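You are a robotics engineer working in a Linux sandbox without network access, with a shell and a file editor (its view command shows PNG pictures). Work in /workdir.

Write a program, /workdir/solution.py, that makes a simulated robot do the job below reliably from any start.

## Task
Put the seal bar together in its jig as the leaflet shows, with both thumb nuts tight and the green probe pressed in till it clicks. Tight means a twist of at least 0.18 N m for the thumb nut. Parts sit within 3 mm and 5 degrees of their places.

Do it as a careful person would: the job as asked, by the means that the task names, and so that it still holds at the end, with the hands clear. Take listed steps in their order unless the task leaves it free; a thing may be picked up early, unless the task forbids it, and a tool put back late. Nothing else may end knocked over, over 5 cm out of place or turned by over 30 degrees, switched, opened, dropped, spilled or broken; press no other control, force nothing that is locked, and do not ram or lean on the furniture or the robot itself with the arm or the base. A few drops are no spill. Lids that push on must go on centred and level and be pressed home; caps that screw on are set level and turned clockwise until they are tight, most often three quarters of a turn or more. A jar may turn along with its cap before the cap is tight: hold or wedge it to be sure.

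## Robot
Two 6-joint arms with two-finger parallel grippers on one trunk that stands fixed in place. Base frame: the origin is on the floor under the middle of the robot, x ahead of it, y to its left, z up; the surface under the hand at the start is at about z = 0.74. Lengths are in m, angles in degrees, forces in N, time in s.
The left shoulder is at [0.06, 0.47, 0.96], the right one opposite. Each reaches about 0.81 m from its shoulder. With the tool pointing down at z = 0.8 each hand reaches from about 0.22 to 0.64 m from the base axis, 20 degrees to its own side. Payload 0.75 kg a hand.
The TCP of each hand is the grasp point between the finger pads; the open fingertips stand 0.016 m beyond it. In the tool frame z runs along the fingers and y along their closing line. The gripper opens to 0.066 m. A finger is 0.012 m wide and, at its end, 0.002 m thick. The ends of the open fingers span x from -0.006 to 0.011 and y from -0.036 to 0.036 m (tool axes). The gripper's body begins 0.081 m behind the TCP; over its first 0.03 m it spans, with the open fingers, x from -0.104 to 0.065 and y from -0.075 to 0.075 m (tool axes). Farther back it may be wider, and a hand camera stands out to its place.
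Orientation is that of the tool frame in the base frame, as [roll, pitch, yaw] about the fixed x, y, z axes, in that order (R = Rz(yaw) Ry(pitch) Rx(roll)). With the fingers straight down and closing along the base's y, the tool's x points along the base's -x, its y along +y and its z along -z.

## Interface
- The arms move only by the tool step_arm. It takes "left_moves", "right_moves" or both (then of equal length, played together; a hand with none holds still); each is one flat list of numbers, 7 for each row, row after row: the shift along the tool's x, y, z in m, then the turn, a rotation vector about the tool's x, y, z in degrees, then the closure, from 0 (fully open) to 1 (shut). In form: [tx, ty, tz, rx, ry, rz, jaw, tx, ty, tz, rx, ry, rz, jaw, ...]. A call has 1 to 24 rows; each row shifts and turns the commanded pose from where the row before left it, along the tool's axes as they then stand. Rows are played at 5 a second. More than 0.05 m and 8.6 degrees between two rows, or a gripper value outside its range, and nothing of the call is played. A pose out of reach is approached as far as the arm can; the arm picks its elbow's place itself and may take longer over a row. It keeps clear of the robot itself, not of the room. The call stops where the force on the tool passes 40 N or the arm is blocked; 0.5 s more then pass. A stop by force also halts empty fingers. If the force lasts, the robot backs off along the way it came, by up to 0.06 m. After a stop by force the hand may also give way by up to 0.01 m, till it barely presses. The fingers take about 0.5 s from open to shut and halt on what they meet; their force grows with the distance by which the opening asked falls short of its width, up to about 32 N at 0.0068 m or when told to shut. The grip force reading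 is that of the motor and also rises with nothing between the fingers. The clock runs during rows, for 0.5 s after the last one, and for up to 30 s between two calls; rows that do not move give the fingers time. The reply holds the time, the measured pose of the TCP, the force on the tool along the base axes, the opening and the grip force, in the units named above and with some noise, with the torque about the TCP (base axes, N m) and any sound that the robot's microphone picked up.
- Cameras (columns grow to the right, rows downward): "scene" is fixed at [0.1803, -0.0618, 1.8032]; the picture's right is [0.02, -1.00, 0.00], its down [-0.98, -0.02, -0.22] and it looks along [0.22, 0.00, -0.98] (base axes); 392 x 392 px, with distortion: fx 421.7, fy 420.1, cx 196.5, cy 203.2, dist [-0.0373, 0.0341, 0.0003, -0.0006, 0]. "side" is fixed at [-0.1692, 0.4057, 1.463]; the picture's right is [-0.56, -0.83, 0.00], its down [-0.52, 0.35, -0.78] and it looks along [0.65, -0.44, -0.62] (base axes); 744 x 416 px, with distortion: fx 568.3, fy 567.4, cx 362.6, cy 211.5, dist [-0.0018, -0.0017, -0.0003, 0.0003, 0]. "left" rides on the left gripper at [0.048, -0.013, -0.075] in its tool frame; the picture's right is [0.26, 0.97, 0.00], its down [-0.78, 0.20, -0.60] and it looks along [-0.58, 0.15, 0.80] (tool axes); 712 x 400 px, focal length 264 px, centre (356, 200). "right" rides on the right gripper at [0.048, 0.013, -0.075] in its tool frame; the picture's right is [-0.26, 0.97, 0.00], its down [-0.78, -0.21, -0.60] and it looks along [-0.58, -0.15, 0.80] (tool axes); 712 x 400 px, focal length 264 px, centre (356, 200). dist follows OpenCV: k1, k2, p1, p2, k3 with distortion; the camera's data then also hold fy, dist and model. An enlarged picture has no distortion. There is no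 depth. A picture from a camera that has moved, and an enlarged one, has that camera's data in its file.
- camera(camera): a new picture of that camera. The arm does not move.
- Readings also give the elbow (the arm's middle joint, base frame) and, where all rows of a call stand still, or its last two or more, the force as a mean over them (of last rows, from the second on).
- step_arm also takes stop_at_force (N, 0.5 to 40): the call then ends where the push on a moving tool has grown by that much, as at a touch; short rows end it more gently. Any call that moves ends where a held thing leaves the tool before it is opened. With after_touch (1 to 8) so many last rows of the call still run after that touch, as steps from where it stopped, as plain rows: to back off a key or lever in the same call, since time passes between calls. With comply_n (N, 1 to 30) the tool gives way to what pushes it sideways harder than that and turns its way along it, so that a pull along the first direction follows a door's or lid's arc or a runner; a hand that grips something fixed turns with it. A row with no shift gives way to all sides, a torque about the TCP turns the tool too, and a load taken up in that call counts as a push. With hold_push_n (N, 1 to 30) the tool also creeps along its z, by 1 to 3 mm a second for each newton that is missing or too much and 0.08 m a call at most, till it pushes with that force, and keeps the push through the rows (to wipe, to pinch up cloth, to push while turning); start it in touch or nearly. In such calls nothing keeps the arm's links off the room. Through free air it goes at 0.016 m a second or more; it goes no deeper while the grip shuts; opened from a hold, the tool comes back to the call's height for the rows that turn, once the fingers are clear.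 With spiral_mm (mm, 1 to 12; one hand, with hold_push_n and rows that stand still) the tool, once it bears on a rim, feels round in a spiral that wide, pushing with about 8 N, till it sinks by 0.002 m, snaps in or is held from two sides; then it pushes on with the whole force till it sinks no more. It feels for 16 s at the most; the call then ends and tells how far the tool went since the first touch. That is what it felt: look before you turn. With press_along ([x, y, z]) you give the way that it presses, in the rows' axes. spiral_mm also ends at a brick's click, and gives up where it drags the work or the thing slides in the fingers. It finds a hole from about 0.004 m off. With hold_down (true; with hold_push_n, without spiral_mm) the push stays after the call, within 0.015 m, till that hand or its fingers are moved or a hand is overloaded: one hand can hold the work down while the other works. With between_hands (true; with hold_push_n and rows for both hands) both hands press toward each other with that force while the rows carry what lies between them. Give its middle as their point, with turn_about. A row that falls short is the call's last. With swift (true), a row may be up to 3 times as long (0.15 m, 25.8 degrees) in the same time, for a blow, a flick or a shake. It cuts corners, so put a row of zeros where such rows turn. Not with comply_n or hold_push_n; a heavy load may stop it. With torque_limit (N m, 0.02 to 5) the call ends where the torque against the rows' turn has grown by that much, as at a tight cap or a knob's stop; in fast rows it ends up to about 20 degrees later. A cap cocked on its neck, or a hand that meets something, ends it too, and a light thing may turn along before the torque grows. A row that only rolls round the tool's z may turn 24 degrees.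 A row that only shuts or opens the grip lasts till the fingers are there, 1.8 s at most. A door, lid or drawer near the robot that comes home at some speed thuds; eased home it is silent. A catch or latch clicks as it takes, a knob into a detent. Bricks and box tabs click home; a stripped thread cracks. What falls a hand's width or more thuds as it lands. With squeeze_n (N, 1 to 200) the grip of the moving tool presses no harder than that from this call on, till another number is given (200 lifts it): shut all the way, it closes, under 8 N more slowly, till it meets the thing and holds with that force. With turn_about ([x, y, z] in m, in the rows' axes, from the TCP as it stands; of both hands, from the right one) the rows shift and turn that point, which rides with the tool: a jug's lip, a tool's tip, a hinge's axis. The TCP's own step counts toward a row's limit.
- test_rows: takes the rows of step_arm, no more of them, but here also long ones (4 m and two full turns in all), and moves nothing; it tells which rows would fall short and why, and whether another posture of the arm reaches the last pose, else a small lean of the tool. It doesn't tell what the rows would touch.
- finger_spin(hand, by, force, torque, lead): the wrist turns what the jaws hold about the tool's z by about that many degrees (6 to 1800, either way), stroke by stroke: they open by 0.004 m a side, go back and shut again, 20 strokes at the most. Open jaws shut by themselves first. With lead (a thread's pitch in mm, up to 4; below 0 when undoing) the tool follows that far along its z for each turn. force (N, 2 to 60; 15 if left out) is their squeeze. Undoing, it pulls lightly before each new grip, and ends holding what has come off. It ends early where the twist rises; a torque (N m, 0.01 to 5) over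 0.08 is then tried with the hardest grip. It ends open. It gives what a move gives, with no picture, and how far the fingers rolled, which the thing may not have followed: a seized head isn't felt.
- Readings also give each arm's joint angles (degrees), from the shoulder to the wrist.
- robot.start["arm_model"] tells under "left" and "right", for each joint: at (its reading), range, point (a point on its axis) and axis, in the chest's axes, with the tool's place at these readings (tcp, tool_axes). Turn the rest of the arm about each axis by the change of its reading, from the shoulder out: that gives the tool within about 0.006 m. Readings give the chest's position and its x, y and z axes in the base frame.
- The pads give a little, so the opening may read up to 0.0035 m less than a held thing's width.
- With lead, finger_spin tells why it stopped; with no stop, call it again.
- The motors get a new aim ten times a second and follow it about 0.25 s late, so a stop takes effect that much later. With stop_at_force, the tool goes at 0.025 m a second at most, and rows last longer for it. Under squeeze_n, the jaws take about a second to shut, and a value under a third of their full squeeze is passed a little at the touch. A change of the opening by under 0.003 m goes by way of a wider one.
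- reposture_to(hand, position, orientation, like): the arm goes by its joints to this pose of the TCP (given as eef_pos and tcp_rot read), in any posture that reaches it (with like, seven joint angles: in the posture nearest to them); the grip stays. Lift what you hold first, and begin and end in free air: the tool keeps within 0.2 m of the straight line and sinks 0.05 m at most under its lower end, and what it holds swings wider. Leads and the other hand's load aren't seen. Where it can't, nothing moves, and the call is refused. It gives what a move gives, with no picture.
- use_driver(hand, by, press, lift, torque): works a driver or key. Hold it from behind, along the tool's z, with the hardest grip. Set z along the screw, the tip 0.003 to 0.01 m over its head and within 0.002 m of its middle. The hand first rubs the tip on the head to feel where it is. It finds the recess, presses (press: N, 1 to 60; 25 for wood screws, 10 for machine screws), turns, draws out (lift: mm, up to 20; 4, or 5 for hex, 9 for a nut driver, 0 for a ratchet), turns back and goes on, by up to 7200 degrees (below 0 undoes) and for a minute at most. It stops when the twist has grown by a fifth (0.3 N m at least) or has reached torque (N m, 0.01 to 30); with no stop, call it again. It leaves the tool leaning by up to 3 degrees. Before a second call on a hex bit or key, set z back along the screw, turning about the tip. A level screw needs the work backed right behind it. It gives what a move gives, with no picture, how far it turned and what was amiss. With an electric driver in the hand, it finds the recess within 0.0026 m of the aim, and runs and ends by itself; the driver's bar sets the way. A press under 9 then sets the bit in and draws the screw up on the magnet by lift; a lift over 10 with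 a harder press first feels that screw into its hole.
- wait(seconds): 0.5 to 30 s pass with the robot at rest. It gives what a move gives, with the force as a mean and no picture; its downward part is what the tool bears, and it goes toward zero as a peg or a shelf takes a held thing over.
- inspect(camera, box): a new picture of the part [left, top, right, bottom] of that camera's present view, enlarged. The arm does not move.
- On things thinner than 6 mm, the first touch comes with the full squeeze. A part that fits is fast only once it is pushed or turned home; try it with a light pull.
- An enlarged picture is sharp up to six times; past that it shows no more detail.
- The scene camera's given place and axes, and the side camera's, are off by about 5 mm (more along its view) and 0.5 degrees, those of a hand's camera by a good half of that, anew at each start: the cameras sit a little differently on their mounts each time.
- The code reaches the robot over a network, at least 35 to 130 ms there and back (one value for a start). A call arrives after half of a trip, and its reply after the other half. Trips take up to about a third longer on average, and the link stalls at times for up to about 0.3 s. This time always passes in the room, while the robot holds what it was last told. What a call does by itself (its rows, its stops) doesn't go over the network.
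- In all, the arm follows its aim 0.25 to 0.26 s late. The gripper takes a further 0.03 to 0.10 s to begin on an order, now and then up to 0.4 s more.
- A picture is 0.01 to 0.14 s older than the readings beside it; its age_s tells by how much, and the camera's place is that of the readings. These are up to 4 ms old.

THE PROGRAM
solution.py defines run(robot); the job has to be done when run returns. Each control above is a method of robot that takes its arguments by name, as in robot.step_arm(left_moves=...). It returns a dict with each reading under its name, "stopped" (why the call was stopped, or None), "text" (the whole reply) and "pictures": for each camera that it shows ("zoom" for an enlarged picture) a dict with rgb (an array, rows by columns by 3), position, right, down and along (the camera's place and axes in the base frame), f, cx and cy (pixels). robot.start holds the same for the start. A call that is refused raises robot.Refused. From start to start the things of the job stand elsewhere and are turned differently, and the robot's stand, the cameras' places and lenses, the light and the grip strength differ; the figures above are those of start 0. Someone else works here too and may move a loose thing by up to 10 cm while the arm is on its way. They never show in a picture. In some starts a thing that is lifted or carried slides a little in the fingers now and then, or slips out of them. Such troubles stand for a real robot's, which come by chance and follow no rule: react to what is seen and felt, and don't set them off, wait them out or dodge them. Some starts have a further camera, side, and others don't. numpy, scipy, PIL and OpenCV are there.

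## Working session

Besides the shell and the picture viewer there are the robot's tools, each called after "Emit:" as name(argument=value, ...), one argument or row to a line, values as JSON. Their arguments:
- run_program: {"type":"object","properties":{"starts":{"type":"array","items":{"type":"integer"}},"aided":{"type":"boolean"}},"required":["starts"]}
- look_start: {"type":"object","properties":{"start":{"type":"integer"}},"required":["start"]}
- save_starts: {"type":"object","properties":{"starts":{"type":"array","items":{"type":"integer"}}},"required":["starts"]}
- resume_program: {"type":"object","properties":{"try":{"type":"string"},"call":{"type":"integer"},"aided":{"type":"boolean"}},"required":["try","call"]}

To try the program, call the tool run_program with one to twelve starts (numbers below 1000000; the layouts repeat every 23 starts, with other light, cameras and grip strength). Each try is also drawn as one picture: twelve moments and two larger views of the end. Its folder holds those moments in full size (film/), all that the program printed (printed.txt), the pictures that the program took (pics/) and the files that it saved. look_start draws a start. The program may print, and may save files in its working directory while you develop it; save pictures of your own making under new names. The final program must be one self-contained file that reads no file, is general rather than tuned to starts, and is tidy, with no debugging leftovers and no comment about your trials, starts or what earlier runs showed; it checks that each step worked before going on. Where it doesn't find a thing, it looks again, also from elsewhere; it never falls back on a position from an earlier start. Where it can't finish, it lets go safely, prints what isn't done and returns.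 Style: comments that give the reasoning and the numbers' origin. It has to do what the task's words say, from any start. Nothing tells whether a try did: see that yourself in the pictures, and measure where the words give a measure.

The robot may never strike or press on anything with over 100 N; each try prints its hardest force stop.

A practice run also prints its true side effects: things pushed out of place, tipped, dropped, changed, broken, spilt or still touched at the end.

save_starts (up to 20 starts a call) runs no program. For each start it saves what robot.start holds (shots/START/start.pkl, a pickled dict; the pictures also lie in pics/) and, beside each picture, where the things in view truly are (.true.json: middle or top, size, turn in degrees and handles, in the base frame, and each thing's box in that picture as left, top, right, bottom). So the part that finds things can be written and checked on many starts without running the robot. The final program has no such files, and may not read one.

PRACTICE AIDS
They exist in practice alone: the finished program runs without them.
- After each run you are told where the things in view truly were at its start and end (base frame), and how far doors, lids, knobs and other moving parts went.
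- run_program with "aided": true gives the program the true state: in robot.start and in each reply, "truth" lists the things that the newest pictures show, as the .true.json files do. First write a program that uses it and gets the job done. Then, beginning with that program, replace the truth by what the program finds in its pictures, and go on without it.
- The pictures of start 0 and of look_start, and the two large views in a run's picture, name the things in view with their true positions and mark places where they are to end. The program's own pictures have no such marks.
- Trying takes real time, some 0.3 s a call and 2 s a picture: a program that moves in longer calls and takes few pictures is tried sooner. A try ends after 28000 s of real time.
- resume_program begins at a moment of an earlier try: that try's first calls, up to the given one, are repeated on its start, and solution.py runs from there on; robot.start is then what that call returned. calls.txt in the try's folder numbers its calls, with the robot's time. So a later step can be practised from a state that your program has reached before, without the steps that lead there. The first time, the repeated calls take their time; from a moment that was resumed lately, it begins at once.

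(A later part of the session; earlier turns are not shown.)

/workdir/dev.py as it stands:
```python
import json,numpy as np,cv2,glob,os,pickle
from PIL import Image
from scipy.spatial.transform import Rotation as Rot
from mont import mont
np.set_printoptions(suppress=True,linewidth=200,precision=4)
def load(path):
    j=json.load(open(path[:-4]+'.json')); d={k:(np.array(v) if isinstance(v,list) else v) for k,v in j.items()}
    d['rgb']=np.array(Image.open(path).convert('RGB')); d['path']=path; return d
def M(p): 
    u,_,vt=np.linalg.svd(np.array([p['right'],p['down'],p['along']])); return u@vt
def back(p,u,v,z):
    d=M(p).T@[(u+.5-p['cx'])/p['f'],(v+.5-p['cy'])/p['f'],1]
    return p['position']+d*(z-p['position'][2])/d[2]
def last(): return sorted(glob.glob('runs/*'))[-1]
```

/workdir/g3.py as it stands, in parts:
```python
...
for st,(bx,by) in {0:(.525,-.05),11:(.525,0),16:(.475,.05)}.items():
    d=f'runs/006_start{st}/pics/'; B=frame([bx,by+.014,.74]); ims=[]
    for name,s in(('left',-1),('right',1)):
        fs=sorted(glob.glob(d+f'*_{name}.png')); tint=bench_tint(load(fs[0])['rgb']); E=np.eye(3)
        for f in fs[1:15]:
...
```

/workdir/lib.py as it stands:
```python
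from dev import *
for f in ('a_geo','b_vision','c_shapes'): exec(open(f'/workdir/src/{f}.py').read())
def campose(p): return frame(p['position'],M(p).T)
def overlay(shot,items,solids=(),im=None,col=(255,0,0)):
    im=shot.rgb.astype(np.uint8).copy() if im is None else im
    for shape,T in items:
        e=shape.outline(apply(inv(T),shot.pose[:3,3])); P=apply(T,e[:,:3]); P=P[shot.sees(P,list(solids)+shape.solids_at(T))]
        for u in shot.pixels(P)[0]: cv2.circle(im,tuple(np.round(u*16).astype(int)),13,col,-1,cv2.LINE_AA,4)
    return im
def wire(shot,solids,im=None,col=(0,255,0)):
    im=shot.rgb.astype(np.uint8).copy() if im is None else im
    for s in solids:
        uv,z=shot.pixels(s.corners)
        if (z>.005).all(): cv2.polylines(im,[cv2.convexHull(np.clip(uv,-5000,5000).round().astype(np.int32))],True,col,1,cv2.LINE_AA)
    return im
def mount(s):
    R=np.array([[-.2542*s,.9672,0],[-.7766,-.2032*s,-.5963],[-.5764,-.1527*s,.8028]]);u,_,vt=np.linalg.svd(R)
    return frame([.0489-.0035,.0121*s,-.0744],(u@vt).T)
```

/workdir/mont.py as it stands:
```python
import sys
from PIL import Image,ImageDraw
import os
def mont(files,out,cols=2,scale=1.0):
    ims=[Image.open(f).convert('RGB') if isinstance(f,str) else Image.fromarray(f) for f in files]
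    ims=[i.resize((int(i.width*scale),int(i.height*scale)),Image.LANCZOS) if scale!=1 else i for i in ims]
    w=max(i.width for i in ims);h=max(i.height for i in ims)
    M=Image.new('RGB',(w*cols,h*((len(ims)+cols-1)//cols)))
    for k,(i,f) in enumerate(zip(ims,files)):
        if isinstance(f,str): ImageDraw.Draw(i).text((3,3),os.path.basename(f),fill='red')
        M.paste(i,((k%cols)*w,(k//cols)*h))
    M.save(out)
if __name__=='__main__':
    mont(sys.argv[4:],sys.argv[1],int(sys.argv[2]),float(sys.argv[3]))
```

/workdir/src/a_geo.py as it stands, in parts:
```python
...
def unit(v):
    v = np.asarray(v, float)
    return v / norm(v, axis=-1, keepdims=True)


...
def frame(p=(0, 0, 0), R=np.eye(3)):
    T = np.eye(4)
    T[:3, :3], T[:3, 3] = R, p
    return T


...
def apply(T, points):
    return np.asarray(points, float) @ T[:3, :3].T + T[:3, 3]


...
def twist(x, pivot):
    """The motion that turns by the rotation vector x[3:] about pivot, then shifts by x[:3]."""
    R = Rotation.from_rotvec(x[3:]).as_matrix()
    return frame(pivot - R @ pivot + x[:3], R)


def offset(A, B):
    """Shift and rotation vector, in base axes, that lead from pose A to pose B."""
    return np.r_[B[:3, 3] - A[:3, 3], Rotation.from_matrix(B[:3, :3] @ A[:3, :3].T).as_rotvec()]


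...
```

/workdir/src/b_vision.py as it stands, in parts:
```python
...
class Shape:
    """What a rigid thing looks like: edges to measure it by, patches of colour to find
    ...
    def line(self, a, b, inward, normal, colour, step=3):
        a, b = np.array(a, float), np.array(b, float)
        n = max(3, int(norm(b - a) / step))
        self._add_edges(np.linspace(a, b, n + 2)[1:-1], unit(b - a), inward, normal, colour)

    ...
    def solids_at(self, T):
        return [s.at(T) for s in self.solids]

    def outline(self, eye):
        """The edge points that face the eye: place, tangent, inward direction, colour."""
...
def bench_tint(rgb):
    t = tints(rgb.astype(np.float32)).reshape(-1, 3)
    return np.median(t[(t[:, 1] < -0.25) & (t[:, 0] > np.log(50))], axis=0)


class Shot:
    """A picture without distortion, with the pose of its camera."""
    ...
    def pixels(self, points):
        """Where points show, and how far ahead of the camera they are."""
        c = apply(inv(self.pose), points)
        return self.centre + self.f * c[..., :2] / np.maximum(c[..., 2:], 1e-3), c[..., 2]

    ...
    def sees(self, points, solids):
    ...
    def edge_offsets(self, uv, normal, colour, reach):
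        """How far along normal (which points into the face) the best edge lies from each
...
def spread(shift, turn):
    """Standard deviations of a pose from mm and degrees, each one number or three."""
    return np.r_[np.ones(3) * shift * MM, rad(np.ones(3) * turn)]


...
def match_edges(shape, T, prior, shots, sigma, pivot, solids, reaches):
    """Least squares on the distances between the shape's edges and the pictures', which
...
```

View /workdir/v/a.png

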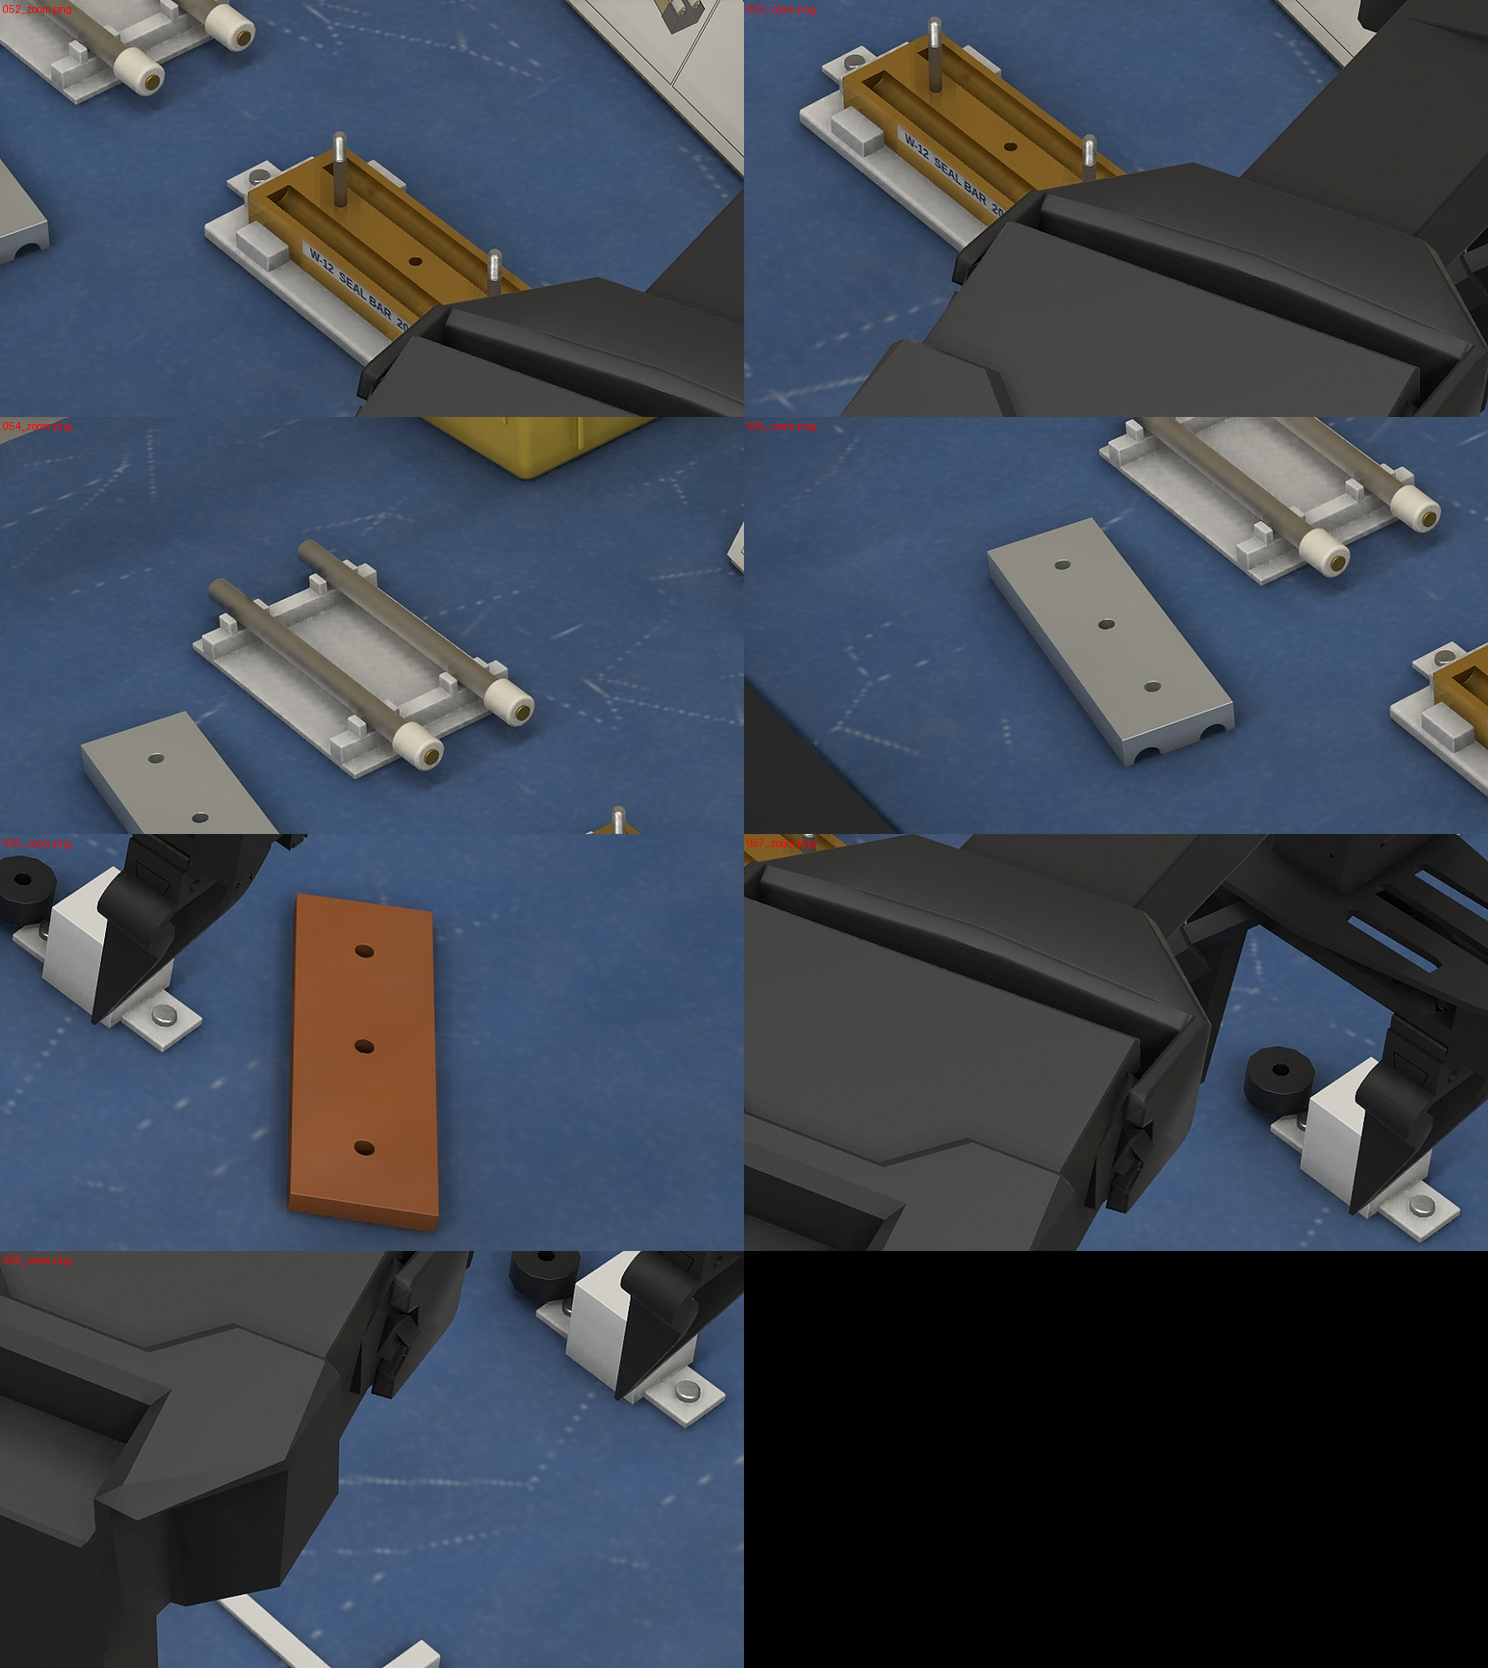

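View /workdir/v/b.png

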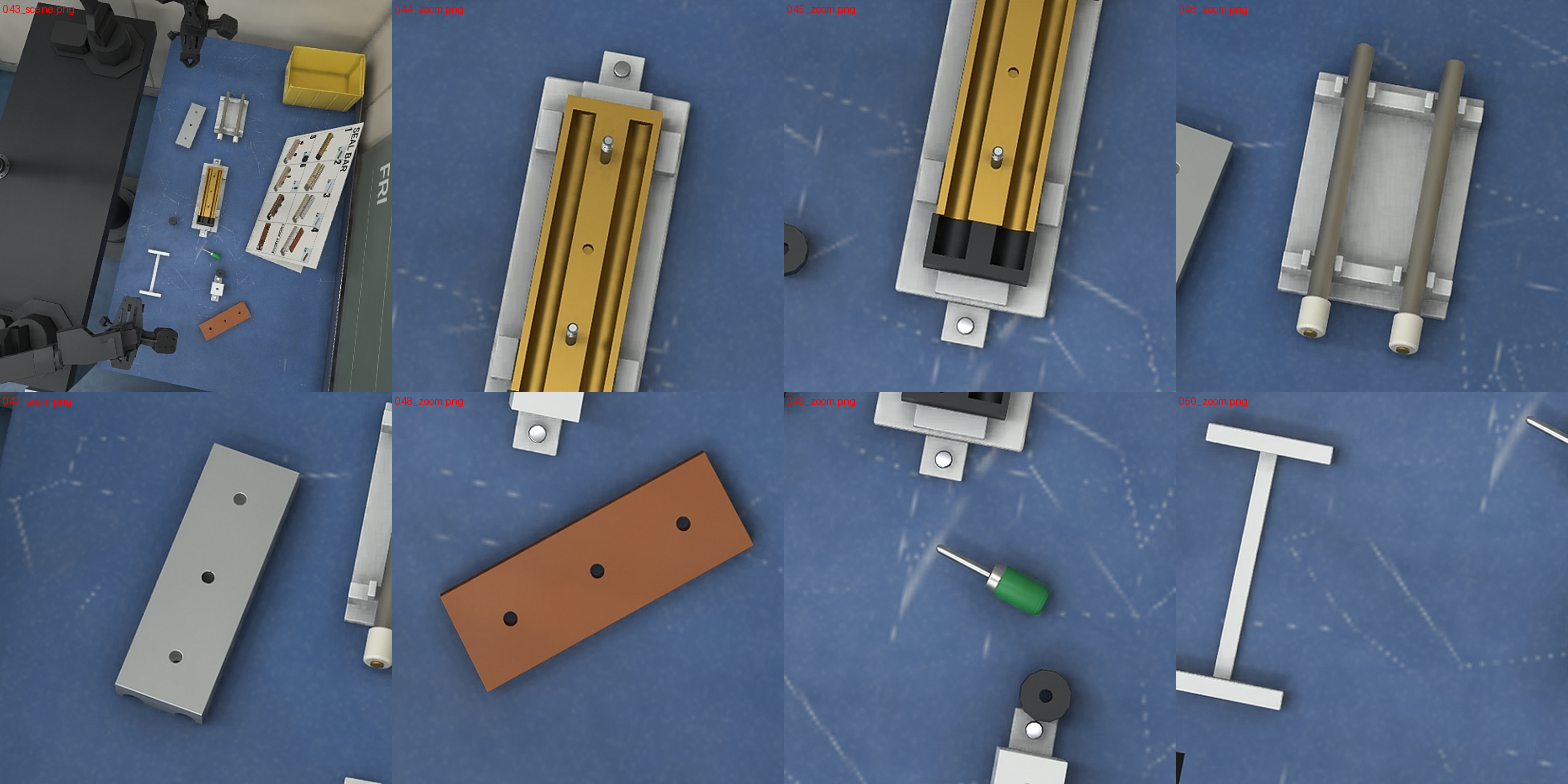

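```bash
cd /workdir && ls runs/006_start0/pics/*.png | xargs -n1 basename | tr '\n' ' '; python3 - <<'E'
import pickle,numpy as np
L=pickle.load(open('runs/006_start0/log.pkl','rb'))
r=L[5][3]
print({k:v for k,v in r.items() if k!='pictures'})
for s in range(20):
    S=pickle.load(open(f'shots/{s}/start.pkl','rb')); p=S['pictures']['scene']
    print(s,np.round(p['position'],2),np.round(p['along'],2),round(p['f']),p['rgb'].shape, 'side' in S['pictures'], np.round(S['left_eef_pos'],2),np.round(S['right_eef_pos'],2))
print(S['arm_model'])
E
```

```text
000_left.png 000_right.png 000_scene.png 000_side.png 004_scene.png 005_zoom.png 009_left.png 010_zoom.png 013_left.png 015_zoom.png 017_left.png 018_zoom.png 022_left.png 023_zoom.png 026_left.png 027_zoom.png 031_left.png 032_zoom.png 034_left.png 035_zoom.png 039_left.png 040_zoom.png 043_left.png 044_zoom.png 048_left.png 049_zoom.png 051_left.png 052_zoom.png 055_left.png 056_zoom.png 059_left.png 060_zoom.png 063_left.png 064_zoom.png 069_left.png 070_zoom.png 072_left.png 073_zoom.png 076_left.png 077_zoom.png 079_left.png 080_zoom.png 082_left.png 083_zoom.png 087_right.png 088_zoom.png 090_right.png 091_zoom.png 094_right.png 095_zoom.png 099_right.png 100_zoom.png 104_right.png 105_zoom.png 108_right.png 109_zoom.png 113_right.png 114_zoom.png 118_right.png 119_zoom.png 121_right.png 122_zoom.png 126_right.png 127_zoom.png 129_right.png 130_zoom.png 134_right.png 135_zoom.png 138_right.png 139_zoom.png 143_right.png 144_zoom.png 148_right.png 149_zoom.png 152_right.png 153_zoom.png 155_right.png 156_zoom.png 158_right.png 159_zoom.png 161_right.png 162_zoom.png 166_zoom.png 170_zoom.png 172_zoom.png {'stopped': None, 'text': "clock: 16.2\nleft_eef_pos: [0.419, 0.1295, 0.9439]\nleft_tcp_rot: [174.8, 19.5, 79.9]\nleft_contact_force: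 [7.3, -5.6, 0.1]\nleft_mean force: [7.35, -5.62, -0.32]\nleft_moment: [0.09, 0.01, -0.15]\nleft_finger_gap: 0.066\nleft_finger_force: 0.0\nleft_joint angles: [37.7, 20.2, 0.0, 87.2, 17.0, 59.8, -68.5]\nleft_elbow: [0.1904, 0.3718, 1.2205]\nright_eef_pos: [0.3282, -0.4186, 1.0003]\nright_tcp_rot: [179.3, -0.4, 180.0]\nright_contact_force: [3.4, 0.6, 0.2]\nright_mean force: [3.51, 1.54, 0.29]\nright_moment: [-0.06, 0.02, -0.08]\nright_finger_gap: 0.0658\nright_finger_force: 0.1\nright_joint angles: [10.3, -14.8, 0.0, 117.3, 0.8, 77.7, 10.1]\nright_elbow: [0.0421, -0.4744, 1.2667]\nleft joints allow a turn about the tool's z of: [100.0, -240.0]\nchest position: [-0.0001, -0.0, 0.9599]\nchest axes: [[1.0, 0.0, 0.0], [0.0, 1.0, 0.0], [0.0, 0.0, 1.0]]", 'clock': 16.2, 'left_eef_pos': [0.419, 0.1295, 0.9439], 'left_tcp_rot': [174.8, 19.5, 79.9], 'left_contact_force': [7.3, -5.6, 0.1], 'left_mean force': [7.35, -5.62, -0.32], 'left_moment': [0.09, 0.01, -0.15], 'left_finger_gap': 0.066, 'left_finger_force': 0.0, 'left_joint angles': [37.7, 20.2, 0.0, 87.2, 17.0, 59.8, -68.5], 'left_elbow': [0.1904, 0.3718, 1.2205], 'right_eef_pos': [0.3282, -0.4186, 1.0003], 'right_tcp_rot': [179.3, -0.4, 180.0], 'right_contact_force': [3.4, 0.6, 0.2], 'right_mean force': [3.51, 1.54, 0.29], 'right_moment': [-0.06, 0.02, -0.08], 'right_finger_gap': 0.0658, 'right_finger_force': 0.1, 'right_joint angles': [10.3, -14.8, 0.0, 117.3, 0.8, 77.7, 10.1], 'right_elbow': [0.0421, -0.4744, 1.2667], "left joints allow a turn about the tool's z of": [100.0, -240.0], 'chest position': [-0.0001, -0.0, 0.9599], 'chest axes': [[1.0, 0.0, 0.0], [0.0, 1.0, 0.0], [0.0, 0.0, 1.0]], 'truth': [{'name': 'cartridge heater', 'centre': [0.519, 0.24, 0.76], 'size': [0.182, 0.017, 0.017], 'yaw': -90.0, 'tilt': 11, 'foot_top_z':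 [0.75, 0.77]}, {'name': 'cartridge heater', 'centre': [0.573, 0.24, 0.76], 'size': [0.182, 0.017, 0.017], 'yaw': -90.0, 'tilt': 11, 'foot_top_z': [0.75, 0.77]}, {'name': 'heater clamp', 'centre': [0.365, 0.161, 0.748], 'size': [0.16, 0.054, 0.016], 'yaw': 90.0, 'tilt': 0, 'foot_top_z': [0.74, 0.756]}, {'name': 'insulating plate', 'centre': [0.452, -0.414, 0.752], 'size': [0.16, 0.054, 0.01], 'yaw': 1.0, 'tilt': 15, 'foot_top_z': [0.74, 0.763]}, {'name': 'thumb nut', 'centre': [0.601, -0.049, 0.749], 'size': [0.028, 0.028, 0.019], 'yaw': 179.0, 'tilt': 0, 'foot_top_z': [0.74, 0.759]}, {'name': 'thumb nut', 'centre': [0.355, -0.15, 0.749], 'size': [0.028, 0.028, 0.019], 'yaw': 122.0, 'tilt': 0, 'foot_top_z': [0.74, 0.759]}, {'name': 'temperature probe', 'centre': [0.501, -0.273, 0.749], 'size': [0.018, 0.018, 0.066], 'yaw': 144.0, 'tilt': 90, 'foot_top_z': [0.74, 0.758]}, {'name': 'seal bar', 'centre': [0.525, -0.05, 0.778], 'size': [0.198, 0.058, 0.059], 'yaw': -90.0, 'tilt': 0, 'foot_top_z': [0.748, 0.807]}, {'name': 'leaflet', 'centre': [0.748, -0.096, 0.873], 'size': [0.42, 0.193, 0.265], 'yaw': -86.0, 'tilt': 0, 'foot_top_z': [0.74, 1.005]}]}
0 [ 0.18 -0.06  1.8 ] [ 0.22  0.   -0.98] 422 (392, 392, 3) True [0.44 0.24 0.98] [ 0.33 -0.14  1.01]
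1 [ 0.59 -0.07  1.82] [-0.16  0.12 -0.98] 434 (392, 392, 3) True [0.33 0.13 1.  ] [ 0.26 -0.12  1.08]
2 [ 0.15 -0.11  1.77] [ 0.2   0.24 -0.95] 324 (392, 392, 3) True [0.4  0.28 1.01] [ 0.35 -0.01  0.96]
3 [ 0.08 -0.08  2.1 ] [ 0.22  0.03 -0.97] 515 (392, 392, 3) True [0.32 0.15 1.04] [ 0.34 -0.1   0.98]
4 [ 0.38 -0.33  1.78] [ 0.07  0.28 -0.96] 338 (392, 392, 3) True [0.32 0.14 0.99] [ 0.33 -0.13  1.02]
5 [0.14 0.15 1.77] [ 0.32 -0.16 -0.93] 424 (392, 392, 3) True [0.26 0.13 1.08] [ 0.31 -0.17  1.08]
6 [ 0.22 -0.24  1.73] [ 0.12  0.35 -0.93] 383 (392, 392, 3) True [0.34 0.25 1.09] [ 0.27 -0.09  1.08]
7 [-0.02 -0.15  2.05] [ 0.37  0.12 -0.92] 515 (392, 392, 3) True [0.32 0.16 1.04] [ 0.33 -0.11  1.  ]
8 [0.23 0.08 1.76] [ 0.3  -0.14 -0.94] 339 (392, 392, 3) True [0.28 0.06 1.08] [ 0.37 -0.2   1.04]
9 [0.59 0.15 1.74] [-0.18 -0.19 -0.96] 345 (392, 392, 3) True [0.38 0.17 0.98] [ 0.32 -0.14  1.02]
10 [ 0.18 -0.28  1.9 ] [ 0.28  0.35 -0.9 ] 400 (392, 392, 3) True [0.34 0.24 1.06] [ 0.38 -0.63  0.95]
11 [0.09 0.39 2.05] [ 0.28 -0.23 -0.93] 515 (392, 392, 3) True [0.36 0.21 1.01] [ 0.28 -0.07  1.05]
12 [0.49 0.01 1.81] [-0.13  0.02 -0.99] 354 (392, 392, 3) True [0.33 0.25 1.01] [ 0.34 -0.07  1.01]
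13 [0.48 0.01 1.85] [-0.03  0.05 -1.  ] 320 (392, 392, 3) True [0.35 0.23 1.08] [ 0.33 -0.12  1.02]
14 [ 0.39 -0.18  1.79] [ 0.01  0.19 -0.98] 386 (392, 392, 3) True [0.31 0.17 1.09] [ 0.38 -0.18  0.99]
15 [ 0.08 -0.09  2.27] [ 0.25  0.17 -0.95] 515 (392, 392, 3) True [0.42 0.35 1.03] [ 0.38 -0.65  0.99]
16 [ 0.48 -0.18  1.88] [-0.03  0.18 -0.98] 346 (392, 392, 3) True [0.45 0.37 1.04] [ 0.35 -0.05  0.96]
17 [0.1  0.07 2.12] [ 0.24 -0.07 -0.97] 515 (392, 392, 3) True [0.27 0.09 1.05] [ 0.36 -0.22  1.06]
18 [ 0.14 -0.08  1.75] [ 0.3   0.13 -0.94] 356 (392, 392, 3) True [0.41 0.31 1.06] [ 0.35 -0.07  1.  ]
19 [0.59 0.07 1.8 ] [-0.17 -0.01 -0.99] 423 (392, 392, 3) True [0.39 0.24 1.03] [ 0.39 -0.14  0.96]
{'left': {'at': [35.0, 8.6, 0.0, 84.57, 0.01, 88.15, 34.89], 'range': [[-175.0, 175.0], [-104.0, 70.0], [0.0, 0.0], [2.0, 178.0], [-175.0, 175.0], [-105.0, 126.0], [-175.0, 175.0]], 'point': [[0.06, 0.47, -0.048], [0.06, 0.47, 0.0], [0.06, 0.47, 0.0], [0.145, 0.4105, 0.2877], [0.3085, 0.2959, 0.2767], [0.3903, 0.2387, 0.2712], [0.3884, 0.24, 0.1665]], 'axis': [[0.0, 0.0, -1.0], [0.5736, 0.8191, 0.0], [0.0, 0.0, 0.0], [0.5736, 0.8191, 0.0], [-0.8179, 0.5728, 0.0552], [0.5736, 0.8191, -0.0001], [0.0188, -0.013, 0.9997]], 'slides': [False, False, False, False, False, False, False], 'tcp': [0.3866, 0.2413, 0.0715], 'tool_axes': [[-0.9998, 0.0011, 0.018], [0.0013, 0.9999, 0.013], [-0.018, 0.013, -0.9998]]}, 'right': {'at': [44.88, 24.09, 0.0, 75.82, 0.0, 81.39, 44.53], 'range': [[-175.0, 175.0], [-104.0, 70.0], [0.0, 0.0], [2.0, 178.0], [-175.0, 175.0], [-105.0, 126.0], [-175.0, 175.0]], 'point': [[0.06, -0.47, -0.0481], [0.06, -0.47, 0.0], [0.06, -0.47, 0.0], [0.1853, -0.3453, 0.2496], [0.3249, -0.2062, 0.2152], [0.3947, -0.1367, 0.198], [0.393, -0.1384, 0.0933]], 'axis': [[0.0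, 0.0, 1.0], [-0.7056, 0.7086, 0.0], [0.0, 0.0, 0.0], [-0.7056, 0.7086, 0.0], [0.6981, 0.6951, -0.172], [-0.7056, 0.7086, 0.0], [-0.016, -0.016, -0.9997]], 'slides': [False, False, False, False, False, False, False], 'tcp': [0.3916, -0.1399, -0.0017], 'tool_axes': [[-0.9999, -0.0051, 0.0153], [-0.0054, 0.9999, -0.0159], [-0.0152, -0.016, -0.9998]]}}
```

```bash
cd /workdir && python3 mont.py v/a.png 2 1 runs/006_start0/pics/{070,077,083}_zoom.png runs/006_start0/pics/082_left.png runs/006_start0/pics/{156,162}_zoom.png; python3 mont.py v/b.png 3 1.3 runs/006_start0/pics/{166,170,172}_zoom.png
```

```text
(no output)
```

View /workdir/v/a.png

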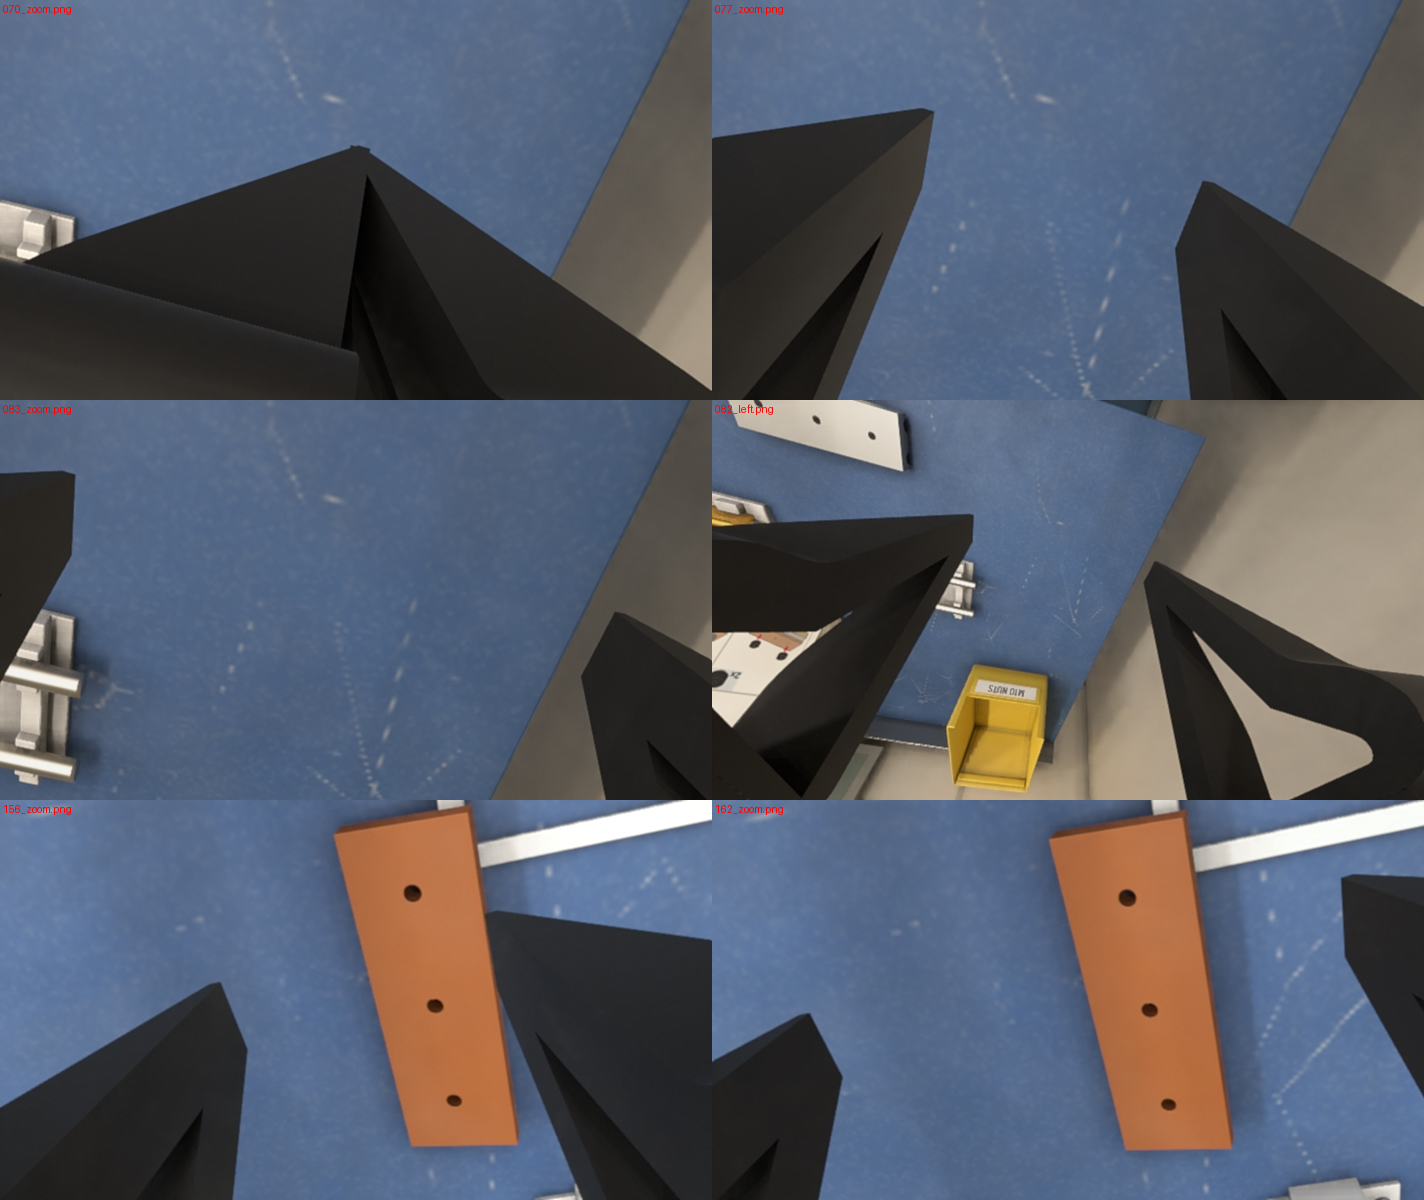

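View /workdir/v/b.png

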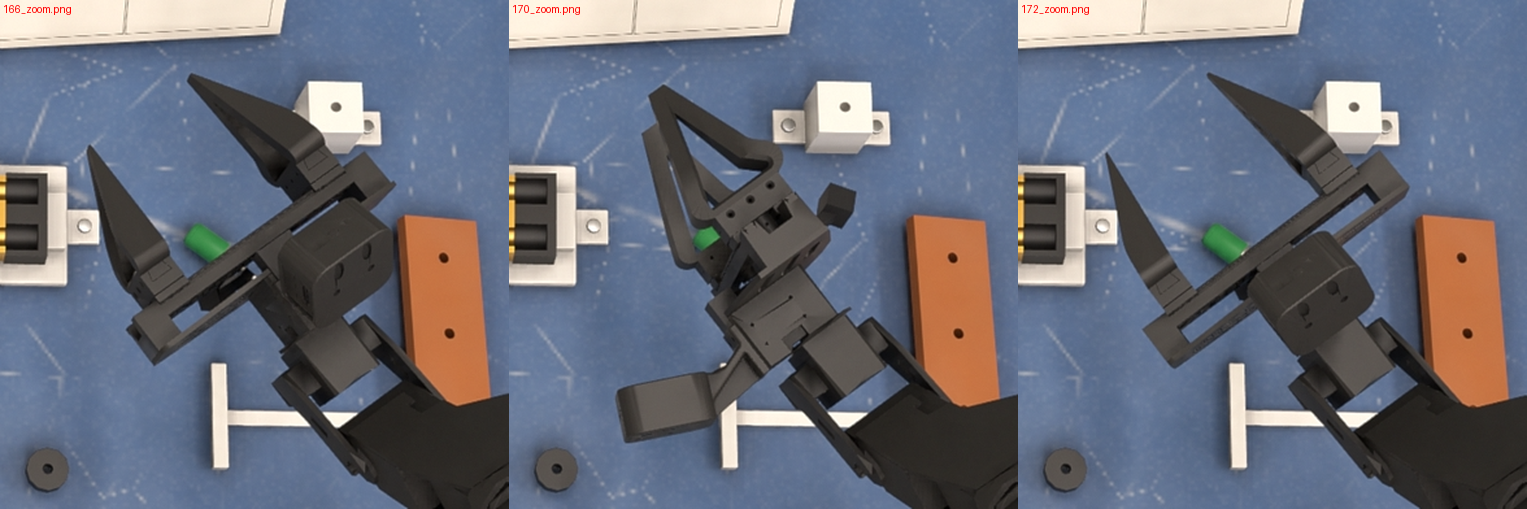

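```bash
cd /workdir && cat > dims.py <<'E'
# offline: fit shape dimensions to pictures.  groups = [(key, shots, T, sigma, extra)], make(params, extra_of_shot) -> Shape
from lib import *
from scipy.spatial import cKDTree
from scipy.optimize import least_squares
def proj(shape,T,shot,vis=True,solids=()):
    e=shape.outline(apply(inv(T),shot.pose[:3,3]))
    if vis: e=e[shot.sees(apply(T,e[:,:3]),shape.solids_at(T)+list(solids))]
    uv,z=shot.pixels(apply(T,e[:,:3]))
    t,i=(shot.pixels(apply(T,e[:,:3]+1e-4*e[:,k:k+3]))[0]-uv for k in(3,6))
    n=unit(t[:,::-1]*[1,-1]+1e-12); n*=np.where((n*i).sum(1)<0,-1,1)[:,None]
    return uv,n,z,e
def fit_dims(make,P0,groups,reaches=(1.5,1,.7,.5,.5),psig=2.,verbose=True):
    "groups: list of dict(shots=[(shot,extra)],T=,sigma=)"
    names=list(P0); p0=np.array([P0[k] for k in names],float); p=p0.copy(); X=[np.zeros(6) for g in groups]
    ps=np.array([psig.get(k,2) if isinstance(psig,dict) else psig for k in names])
    def shp(p,extra,cache):
        k=(tuple(p),extra)
        if k not in cache: cache[k]=make(dict(zip(names,p)),extra)
        return cache[k]
    for reach in reaches:
        cache={}; N=len(p)+6*len(groups); rows=[]; res=[]; exp=0
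        for gi,g in enumerate(groups):
            pose=lambda x:twist(x,g['T'][:3,3])@g['T']
            for shot,extra in g['shots']:
                uv,n,z,e=proj(shp(p,extra,cache),pose(X[gi]),shot,solids=g.get('solids',()))
                if len(uv)<3: continue
                sc=shot.f/np.median(z)*MM; miss,ok=shot.edge_offsets(uv,n,e[:,9].astype(int),int(np.clip(round(reach*sc),2,30)))
                exp+=len(uv); uv,n,miss=uv[ok],n[ok],miss[ok]
                if len(uv)==0: continue
                def d(pp,x):
                    u2,n2,_,_=proj(shp(pp,extra,cache),pose(x),shot,False)
                    k=cKDTree(np.c_[u2,n2*30]).query(np.c_[uv,n*30])[1]
                    return ((u2[k]-uv)*n2[k]).sum(1)
                J=np.zeros((len(uv),N))
                for j in range(len(p)): J[:,j]=d(p+.01*np.eye(len(p))[j],X[gi])/.01
                for j in range(6): J[:,len(p)+6*gi+j]=d(p,X[gi]+1e-5*np.eye(6)[j])/1e-5
                noise=np.hypot(.3,.1*sc); rows.append(J/noise); res.append(miss/noise)
        J=np.vstack(rows); r=np.concatenate(res); sig=np.r_[ps,np.concatenate([g['sigma'] for g in groups])]; cur=np.r_[p-p0,np.concatenate(X)]
        step=np.zeros(N)
        for wd in(8,4,2,1.5,1.5):
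            w=.25/(1+((r-J@step)/(wd*max(1,reach)))**2)**2; H=J.T@(J*w[:,None])+np.diag(sig**-2.)
            step=np.linalg.solve(H,J.T@(w*r)-cur/sig**2)
        p=p+step[:len(p)]; X=[x+step[len(p)+6*i:len(p)+6*i+6] for i,x in enumerate(X)]
        sd=np.sqrt(np.diag(np.linalg.inv(H)))
        if verbose: print(reach,'inl',(abs(r-J@step)<2).sum(),'/',exp,' '.join(f'{k}={v:.2f}({s:.2f})' for k,v,s in zip(names,p,sd)))
    return dict(zip(names,p)),[twist(x,g['T'][:3,3])@g['T'] for x,g in zip(X,groups)]
E
cat > g5.py <<'E'
from dims import *
def make(P,gap):
    s=Shape()
    for side in(-1,1):
        y=side*(gap/MM/2+P['y0']); w=P['w']
        s.line((-w,y,16),(w,y,16),-EZ,-side*EY,DARK,.7)
        s.line((-w,y,16),(-w-P['x1'],y+side*P['y1'],-4),EX,-side*EY,DARK,1)
        s.line((w,y+side*P['t'],16),(w+P['x2'],y+side*(P['t']+P['y2']),-4),-side*EY,EX,DARK,1)
    return s
P=dict(y0=0,w=5,x1=3.9,y1=0,t=1,x2=4.4,y2=9)
G=[]
for st in(0,11,16):
    d=f'runs/006_start{st}/pics/'; al=sorted(glob.glob(d+'*.png'))
    for name,s in(('left',-1),('right',1)):
        fs=sorted(glob.glob(d+f'*_{name}.png')); tint=bench_tint(load(fs[0])['rgb'])
        shots=[(Shot(load(al[al.index(f)+1]),mount(s),tint),g) for f,g in zip(fs[-4:],(.0165,.033,.0495,.066))]
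        # coarse
        best=max((match_edges(make(P,.033),T0,np.eye(4),[shots[1][0]],spread(3,.3),np.zeros(3),[],(3,2,1,.7,.5)) for T0 in [frame([x*MM,y*MM,0]) for x in(-4,0,4) for y in(-4,0,4)]),key=lambda f:f.found)
        print(st,name,best.found,best.share,best.pose[:3,3]*1e3)
        G.append(dict(shots=shots,T=frame(best.pose[:3,3]),sigma=spread(3,.3)))
P,T=fit_dims(make,P,G,(2,1.5,1,.7,.5,.5))
for t in T: print((t[:3,3]*1e3).round(1),deg(Rotation.from_matrix(t[:3,:3]).as_rotvec()).round(2))
mont([overlay(g['shots'][k][0],[(make(P,g['shots'][k][1]),t)]) for g,t in zip(G[:3],T) for k in(0,3)],'v/a.png',2,1)
E
python3 g5.py; grep -h "^left\|^right" runs/006_start0/printed.txt
```

```text
0 left 57 0.7307692307692307 [ 3.1141 -1.6695 -2.0376]
0 right 62 0.7948717948717948 [ 2.8123  1.389  -1.7235]
11 left 66 0.8461538461538461 [0.3335 2.0551 0.0141]
11 right 58 0.7435897435897436 [2.0605 0.5473 1.3228]
16 left 65 0.8333333333333334 [ 0.0727 -1.3519  3.1238]
16 right 65 0.8333333333333334 [ 0.1321 -4.3546 -0.9103]
2 inl 2068 / 2103 y0=-0.44(0.04) w=4.89(0.04) x1=6.56(0.19) y1=1.61(0.07) t=2.10(0.19) x2=3.93(0.11) y2=8.87(0.30)
1.5 inl 2021 / 2046 y0=-0.42(0.04) w=4.90(0.04) x1=6.80(0.24) y1=1.83(0.09) t=2.04(0.17) x2=3.92(0.11) y2=8.89(0.27)
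1 inl 2052 / 2079 y0=-0.42(0.04) w=4.90(0.05) x1=6.75(0.26) y1=1.82(0.10) t=2.04(0.18) x2=3.94(0.12) y2=8.85(0.28)
0.7 inl 2056 / 2084 y0=-0.43(0.04) w=4.90(0.04) x1=6.76(0.25) y1=1.82(0.10) t=2.05(0.18) x2=3.93(0.12) y2=8.86(0.28)
0.5 inl 2021 / 2049 y0=-0.43(0.04) w=4.90(0.05) x1=6.75(0.26) y1=1.82(0.10) t=2.05(0.18) x2=3.94(0.12) y2=8.85(0.28)
0.5 inl 2057 / 2084 y0=-0.43(0.04) w=4.90(0.04) x1=6.76(0.25) y1=1.82(0.10) t=2.05(0.18) x2=3.93(0.12) y2=8.86(0.28)
[ 3.8 -1.8 -3.7] [0.24 0.04 0.47]
[ 3.2  1.4 -2.6] [ 0.07 -0.14 -0.37]
[ 1.   1.9 -1.6] [ 0.36 -0.03  0.1 ]
[2.2 0.4 1. ] [-0.03  0.19 -0.4 ]
[-0.  -0.9  3.7] [ 0.17 -0.15  0.28]
[ 0.5 -4.4 -1.8] [-0.26  0.12 -0.27]
left 1 0.0003
left 0.75 0.016
left 0.5 0.0331
left 0.25 0.0489
left 0 0.066
right 1 0.0001
right 0.75 0.0161
right 0.5 0.0327
right 0.25 0.0493
right 0 0.066
```

View /workdir/v/a.png

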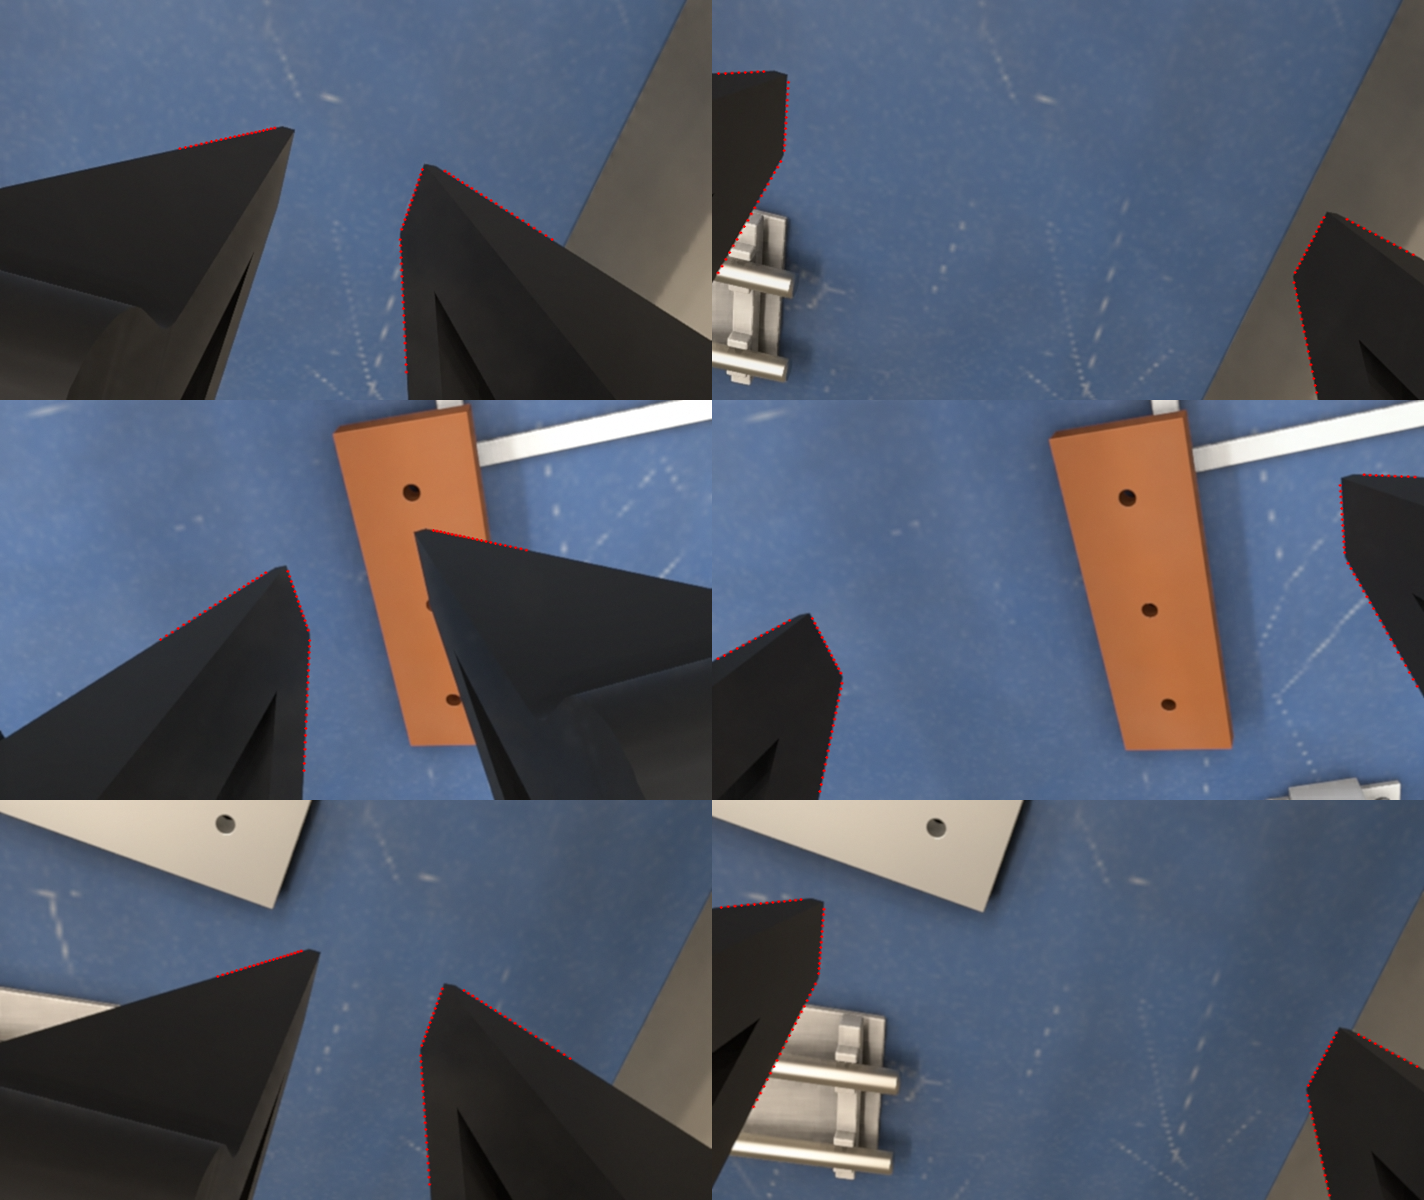

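```bash
cd /workdir && cat > g6.py <<'E'
from lib import *
from scipy.optimize import least_squares
D=[]
for st in(0,11,16):
    for n,cp,cR,r in pickle.load(open(f'runs/006_start{st}/log.pkl','rb')):
        s=1 if n=='right' else -1; j=np.delete(r[n+'_joint angles'],2)*np.array([s,1,1,s,1,s])
        D.append((st,s,j,frame(r[n+'_eef_pos'],Rotation.from_euler('xyz',r[n+'_tcp_rot'],degrees=True).as_matrix()),r['chest position'],r['chest axes']))
def fk(q,s,x):
    A=rot(EZ,q[0]);B=A@rot(EY,q[1]+q[2]+x[8]);R=B@rot(EZ,q[3])@rot(EY,q[4])@rot(EZ,q[5])
    return frame(np.array([.06+x[0],-(.47+x[1])*s,.96+x[2]])+A@rot(EY,q[1])@[.06+x[3],0,.3+x[4]]+B@[0,0,.3+x[5]]+R@[x[6],0,.2+x[7]],R)
f=lambda x:np.array([offset(fk(j,s,x),T) for st,s,j,T,*_ in D])
r=least_squares(lambda x:(f(x)/spread(.3,.05)).ravel(),np.zeros(9));print(r.x*1e3)
print(f(r.x).std(0)*[1e3,1e3,1e3,57,57,57],f(np.zeros(9)).std(0)*[1e3,1e3,1e3,57,57,57],len(D))
print({str(d[4:]) for d in D})
E
python3 g6.py
```

```text
[ -0.0624   0.0724  -0.0652  -0.5149   0.0148   0.0526  -0.0772  -0.1952 -19.8157]
[0.2409 0.2427 0.3238 0.0525 0.0633 0.0672] [0.2651 0.3706 0.379  0.057  0.0634 0.0672] 199
{'([-0.0001, -0.0, 0.9599], [[1.0, 0.0, 0.0], [0.0, 1.0, 0.0], [0.0, 0.0, 1.0]])', '([-0.0002, -0.0, 0.96], [[1.0, 0.0, 0.0], [0.0, 1.0, 0.0], [0.0, 0.0, 1.0]])', '([0.0001, -0.0001, 0.9599], [[1.0, 0.0, 0.0], [0.0, 1.0, 0.0], [0.0, 0.0, 1.0]])'}
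```

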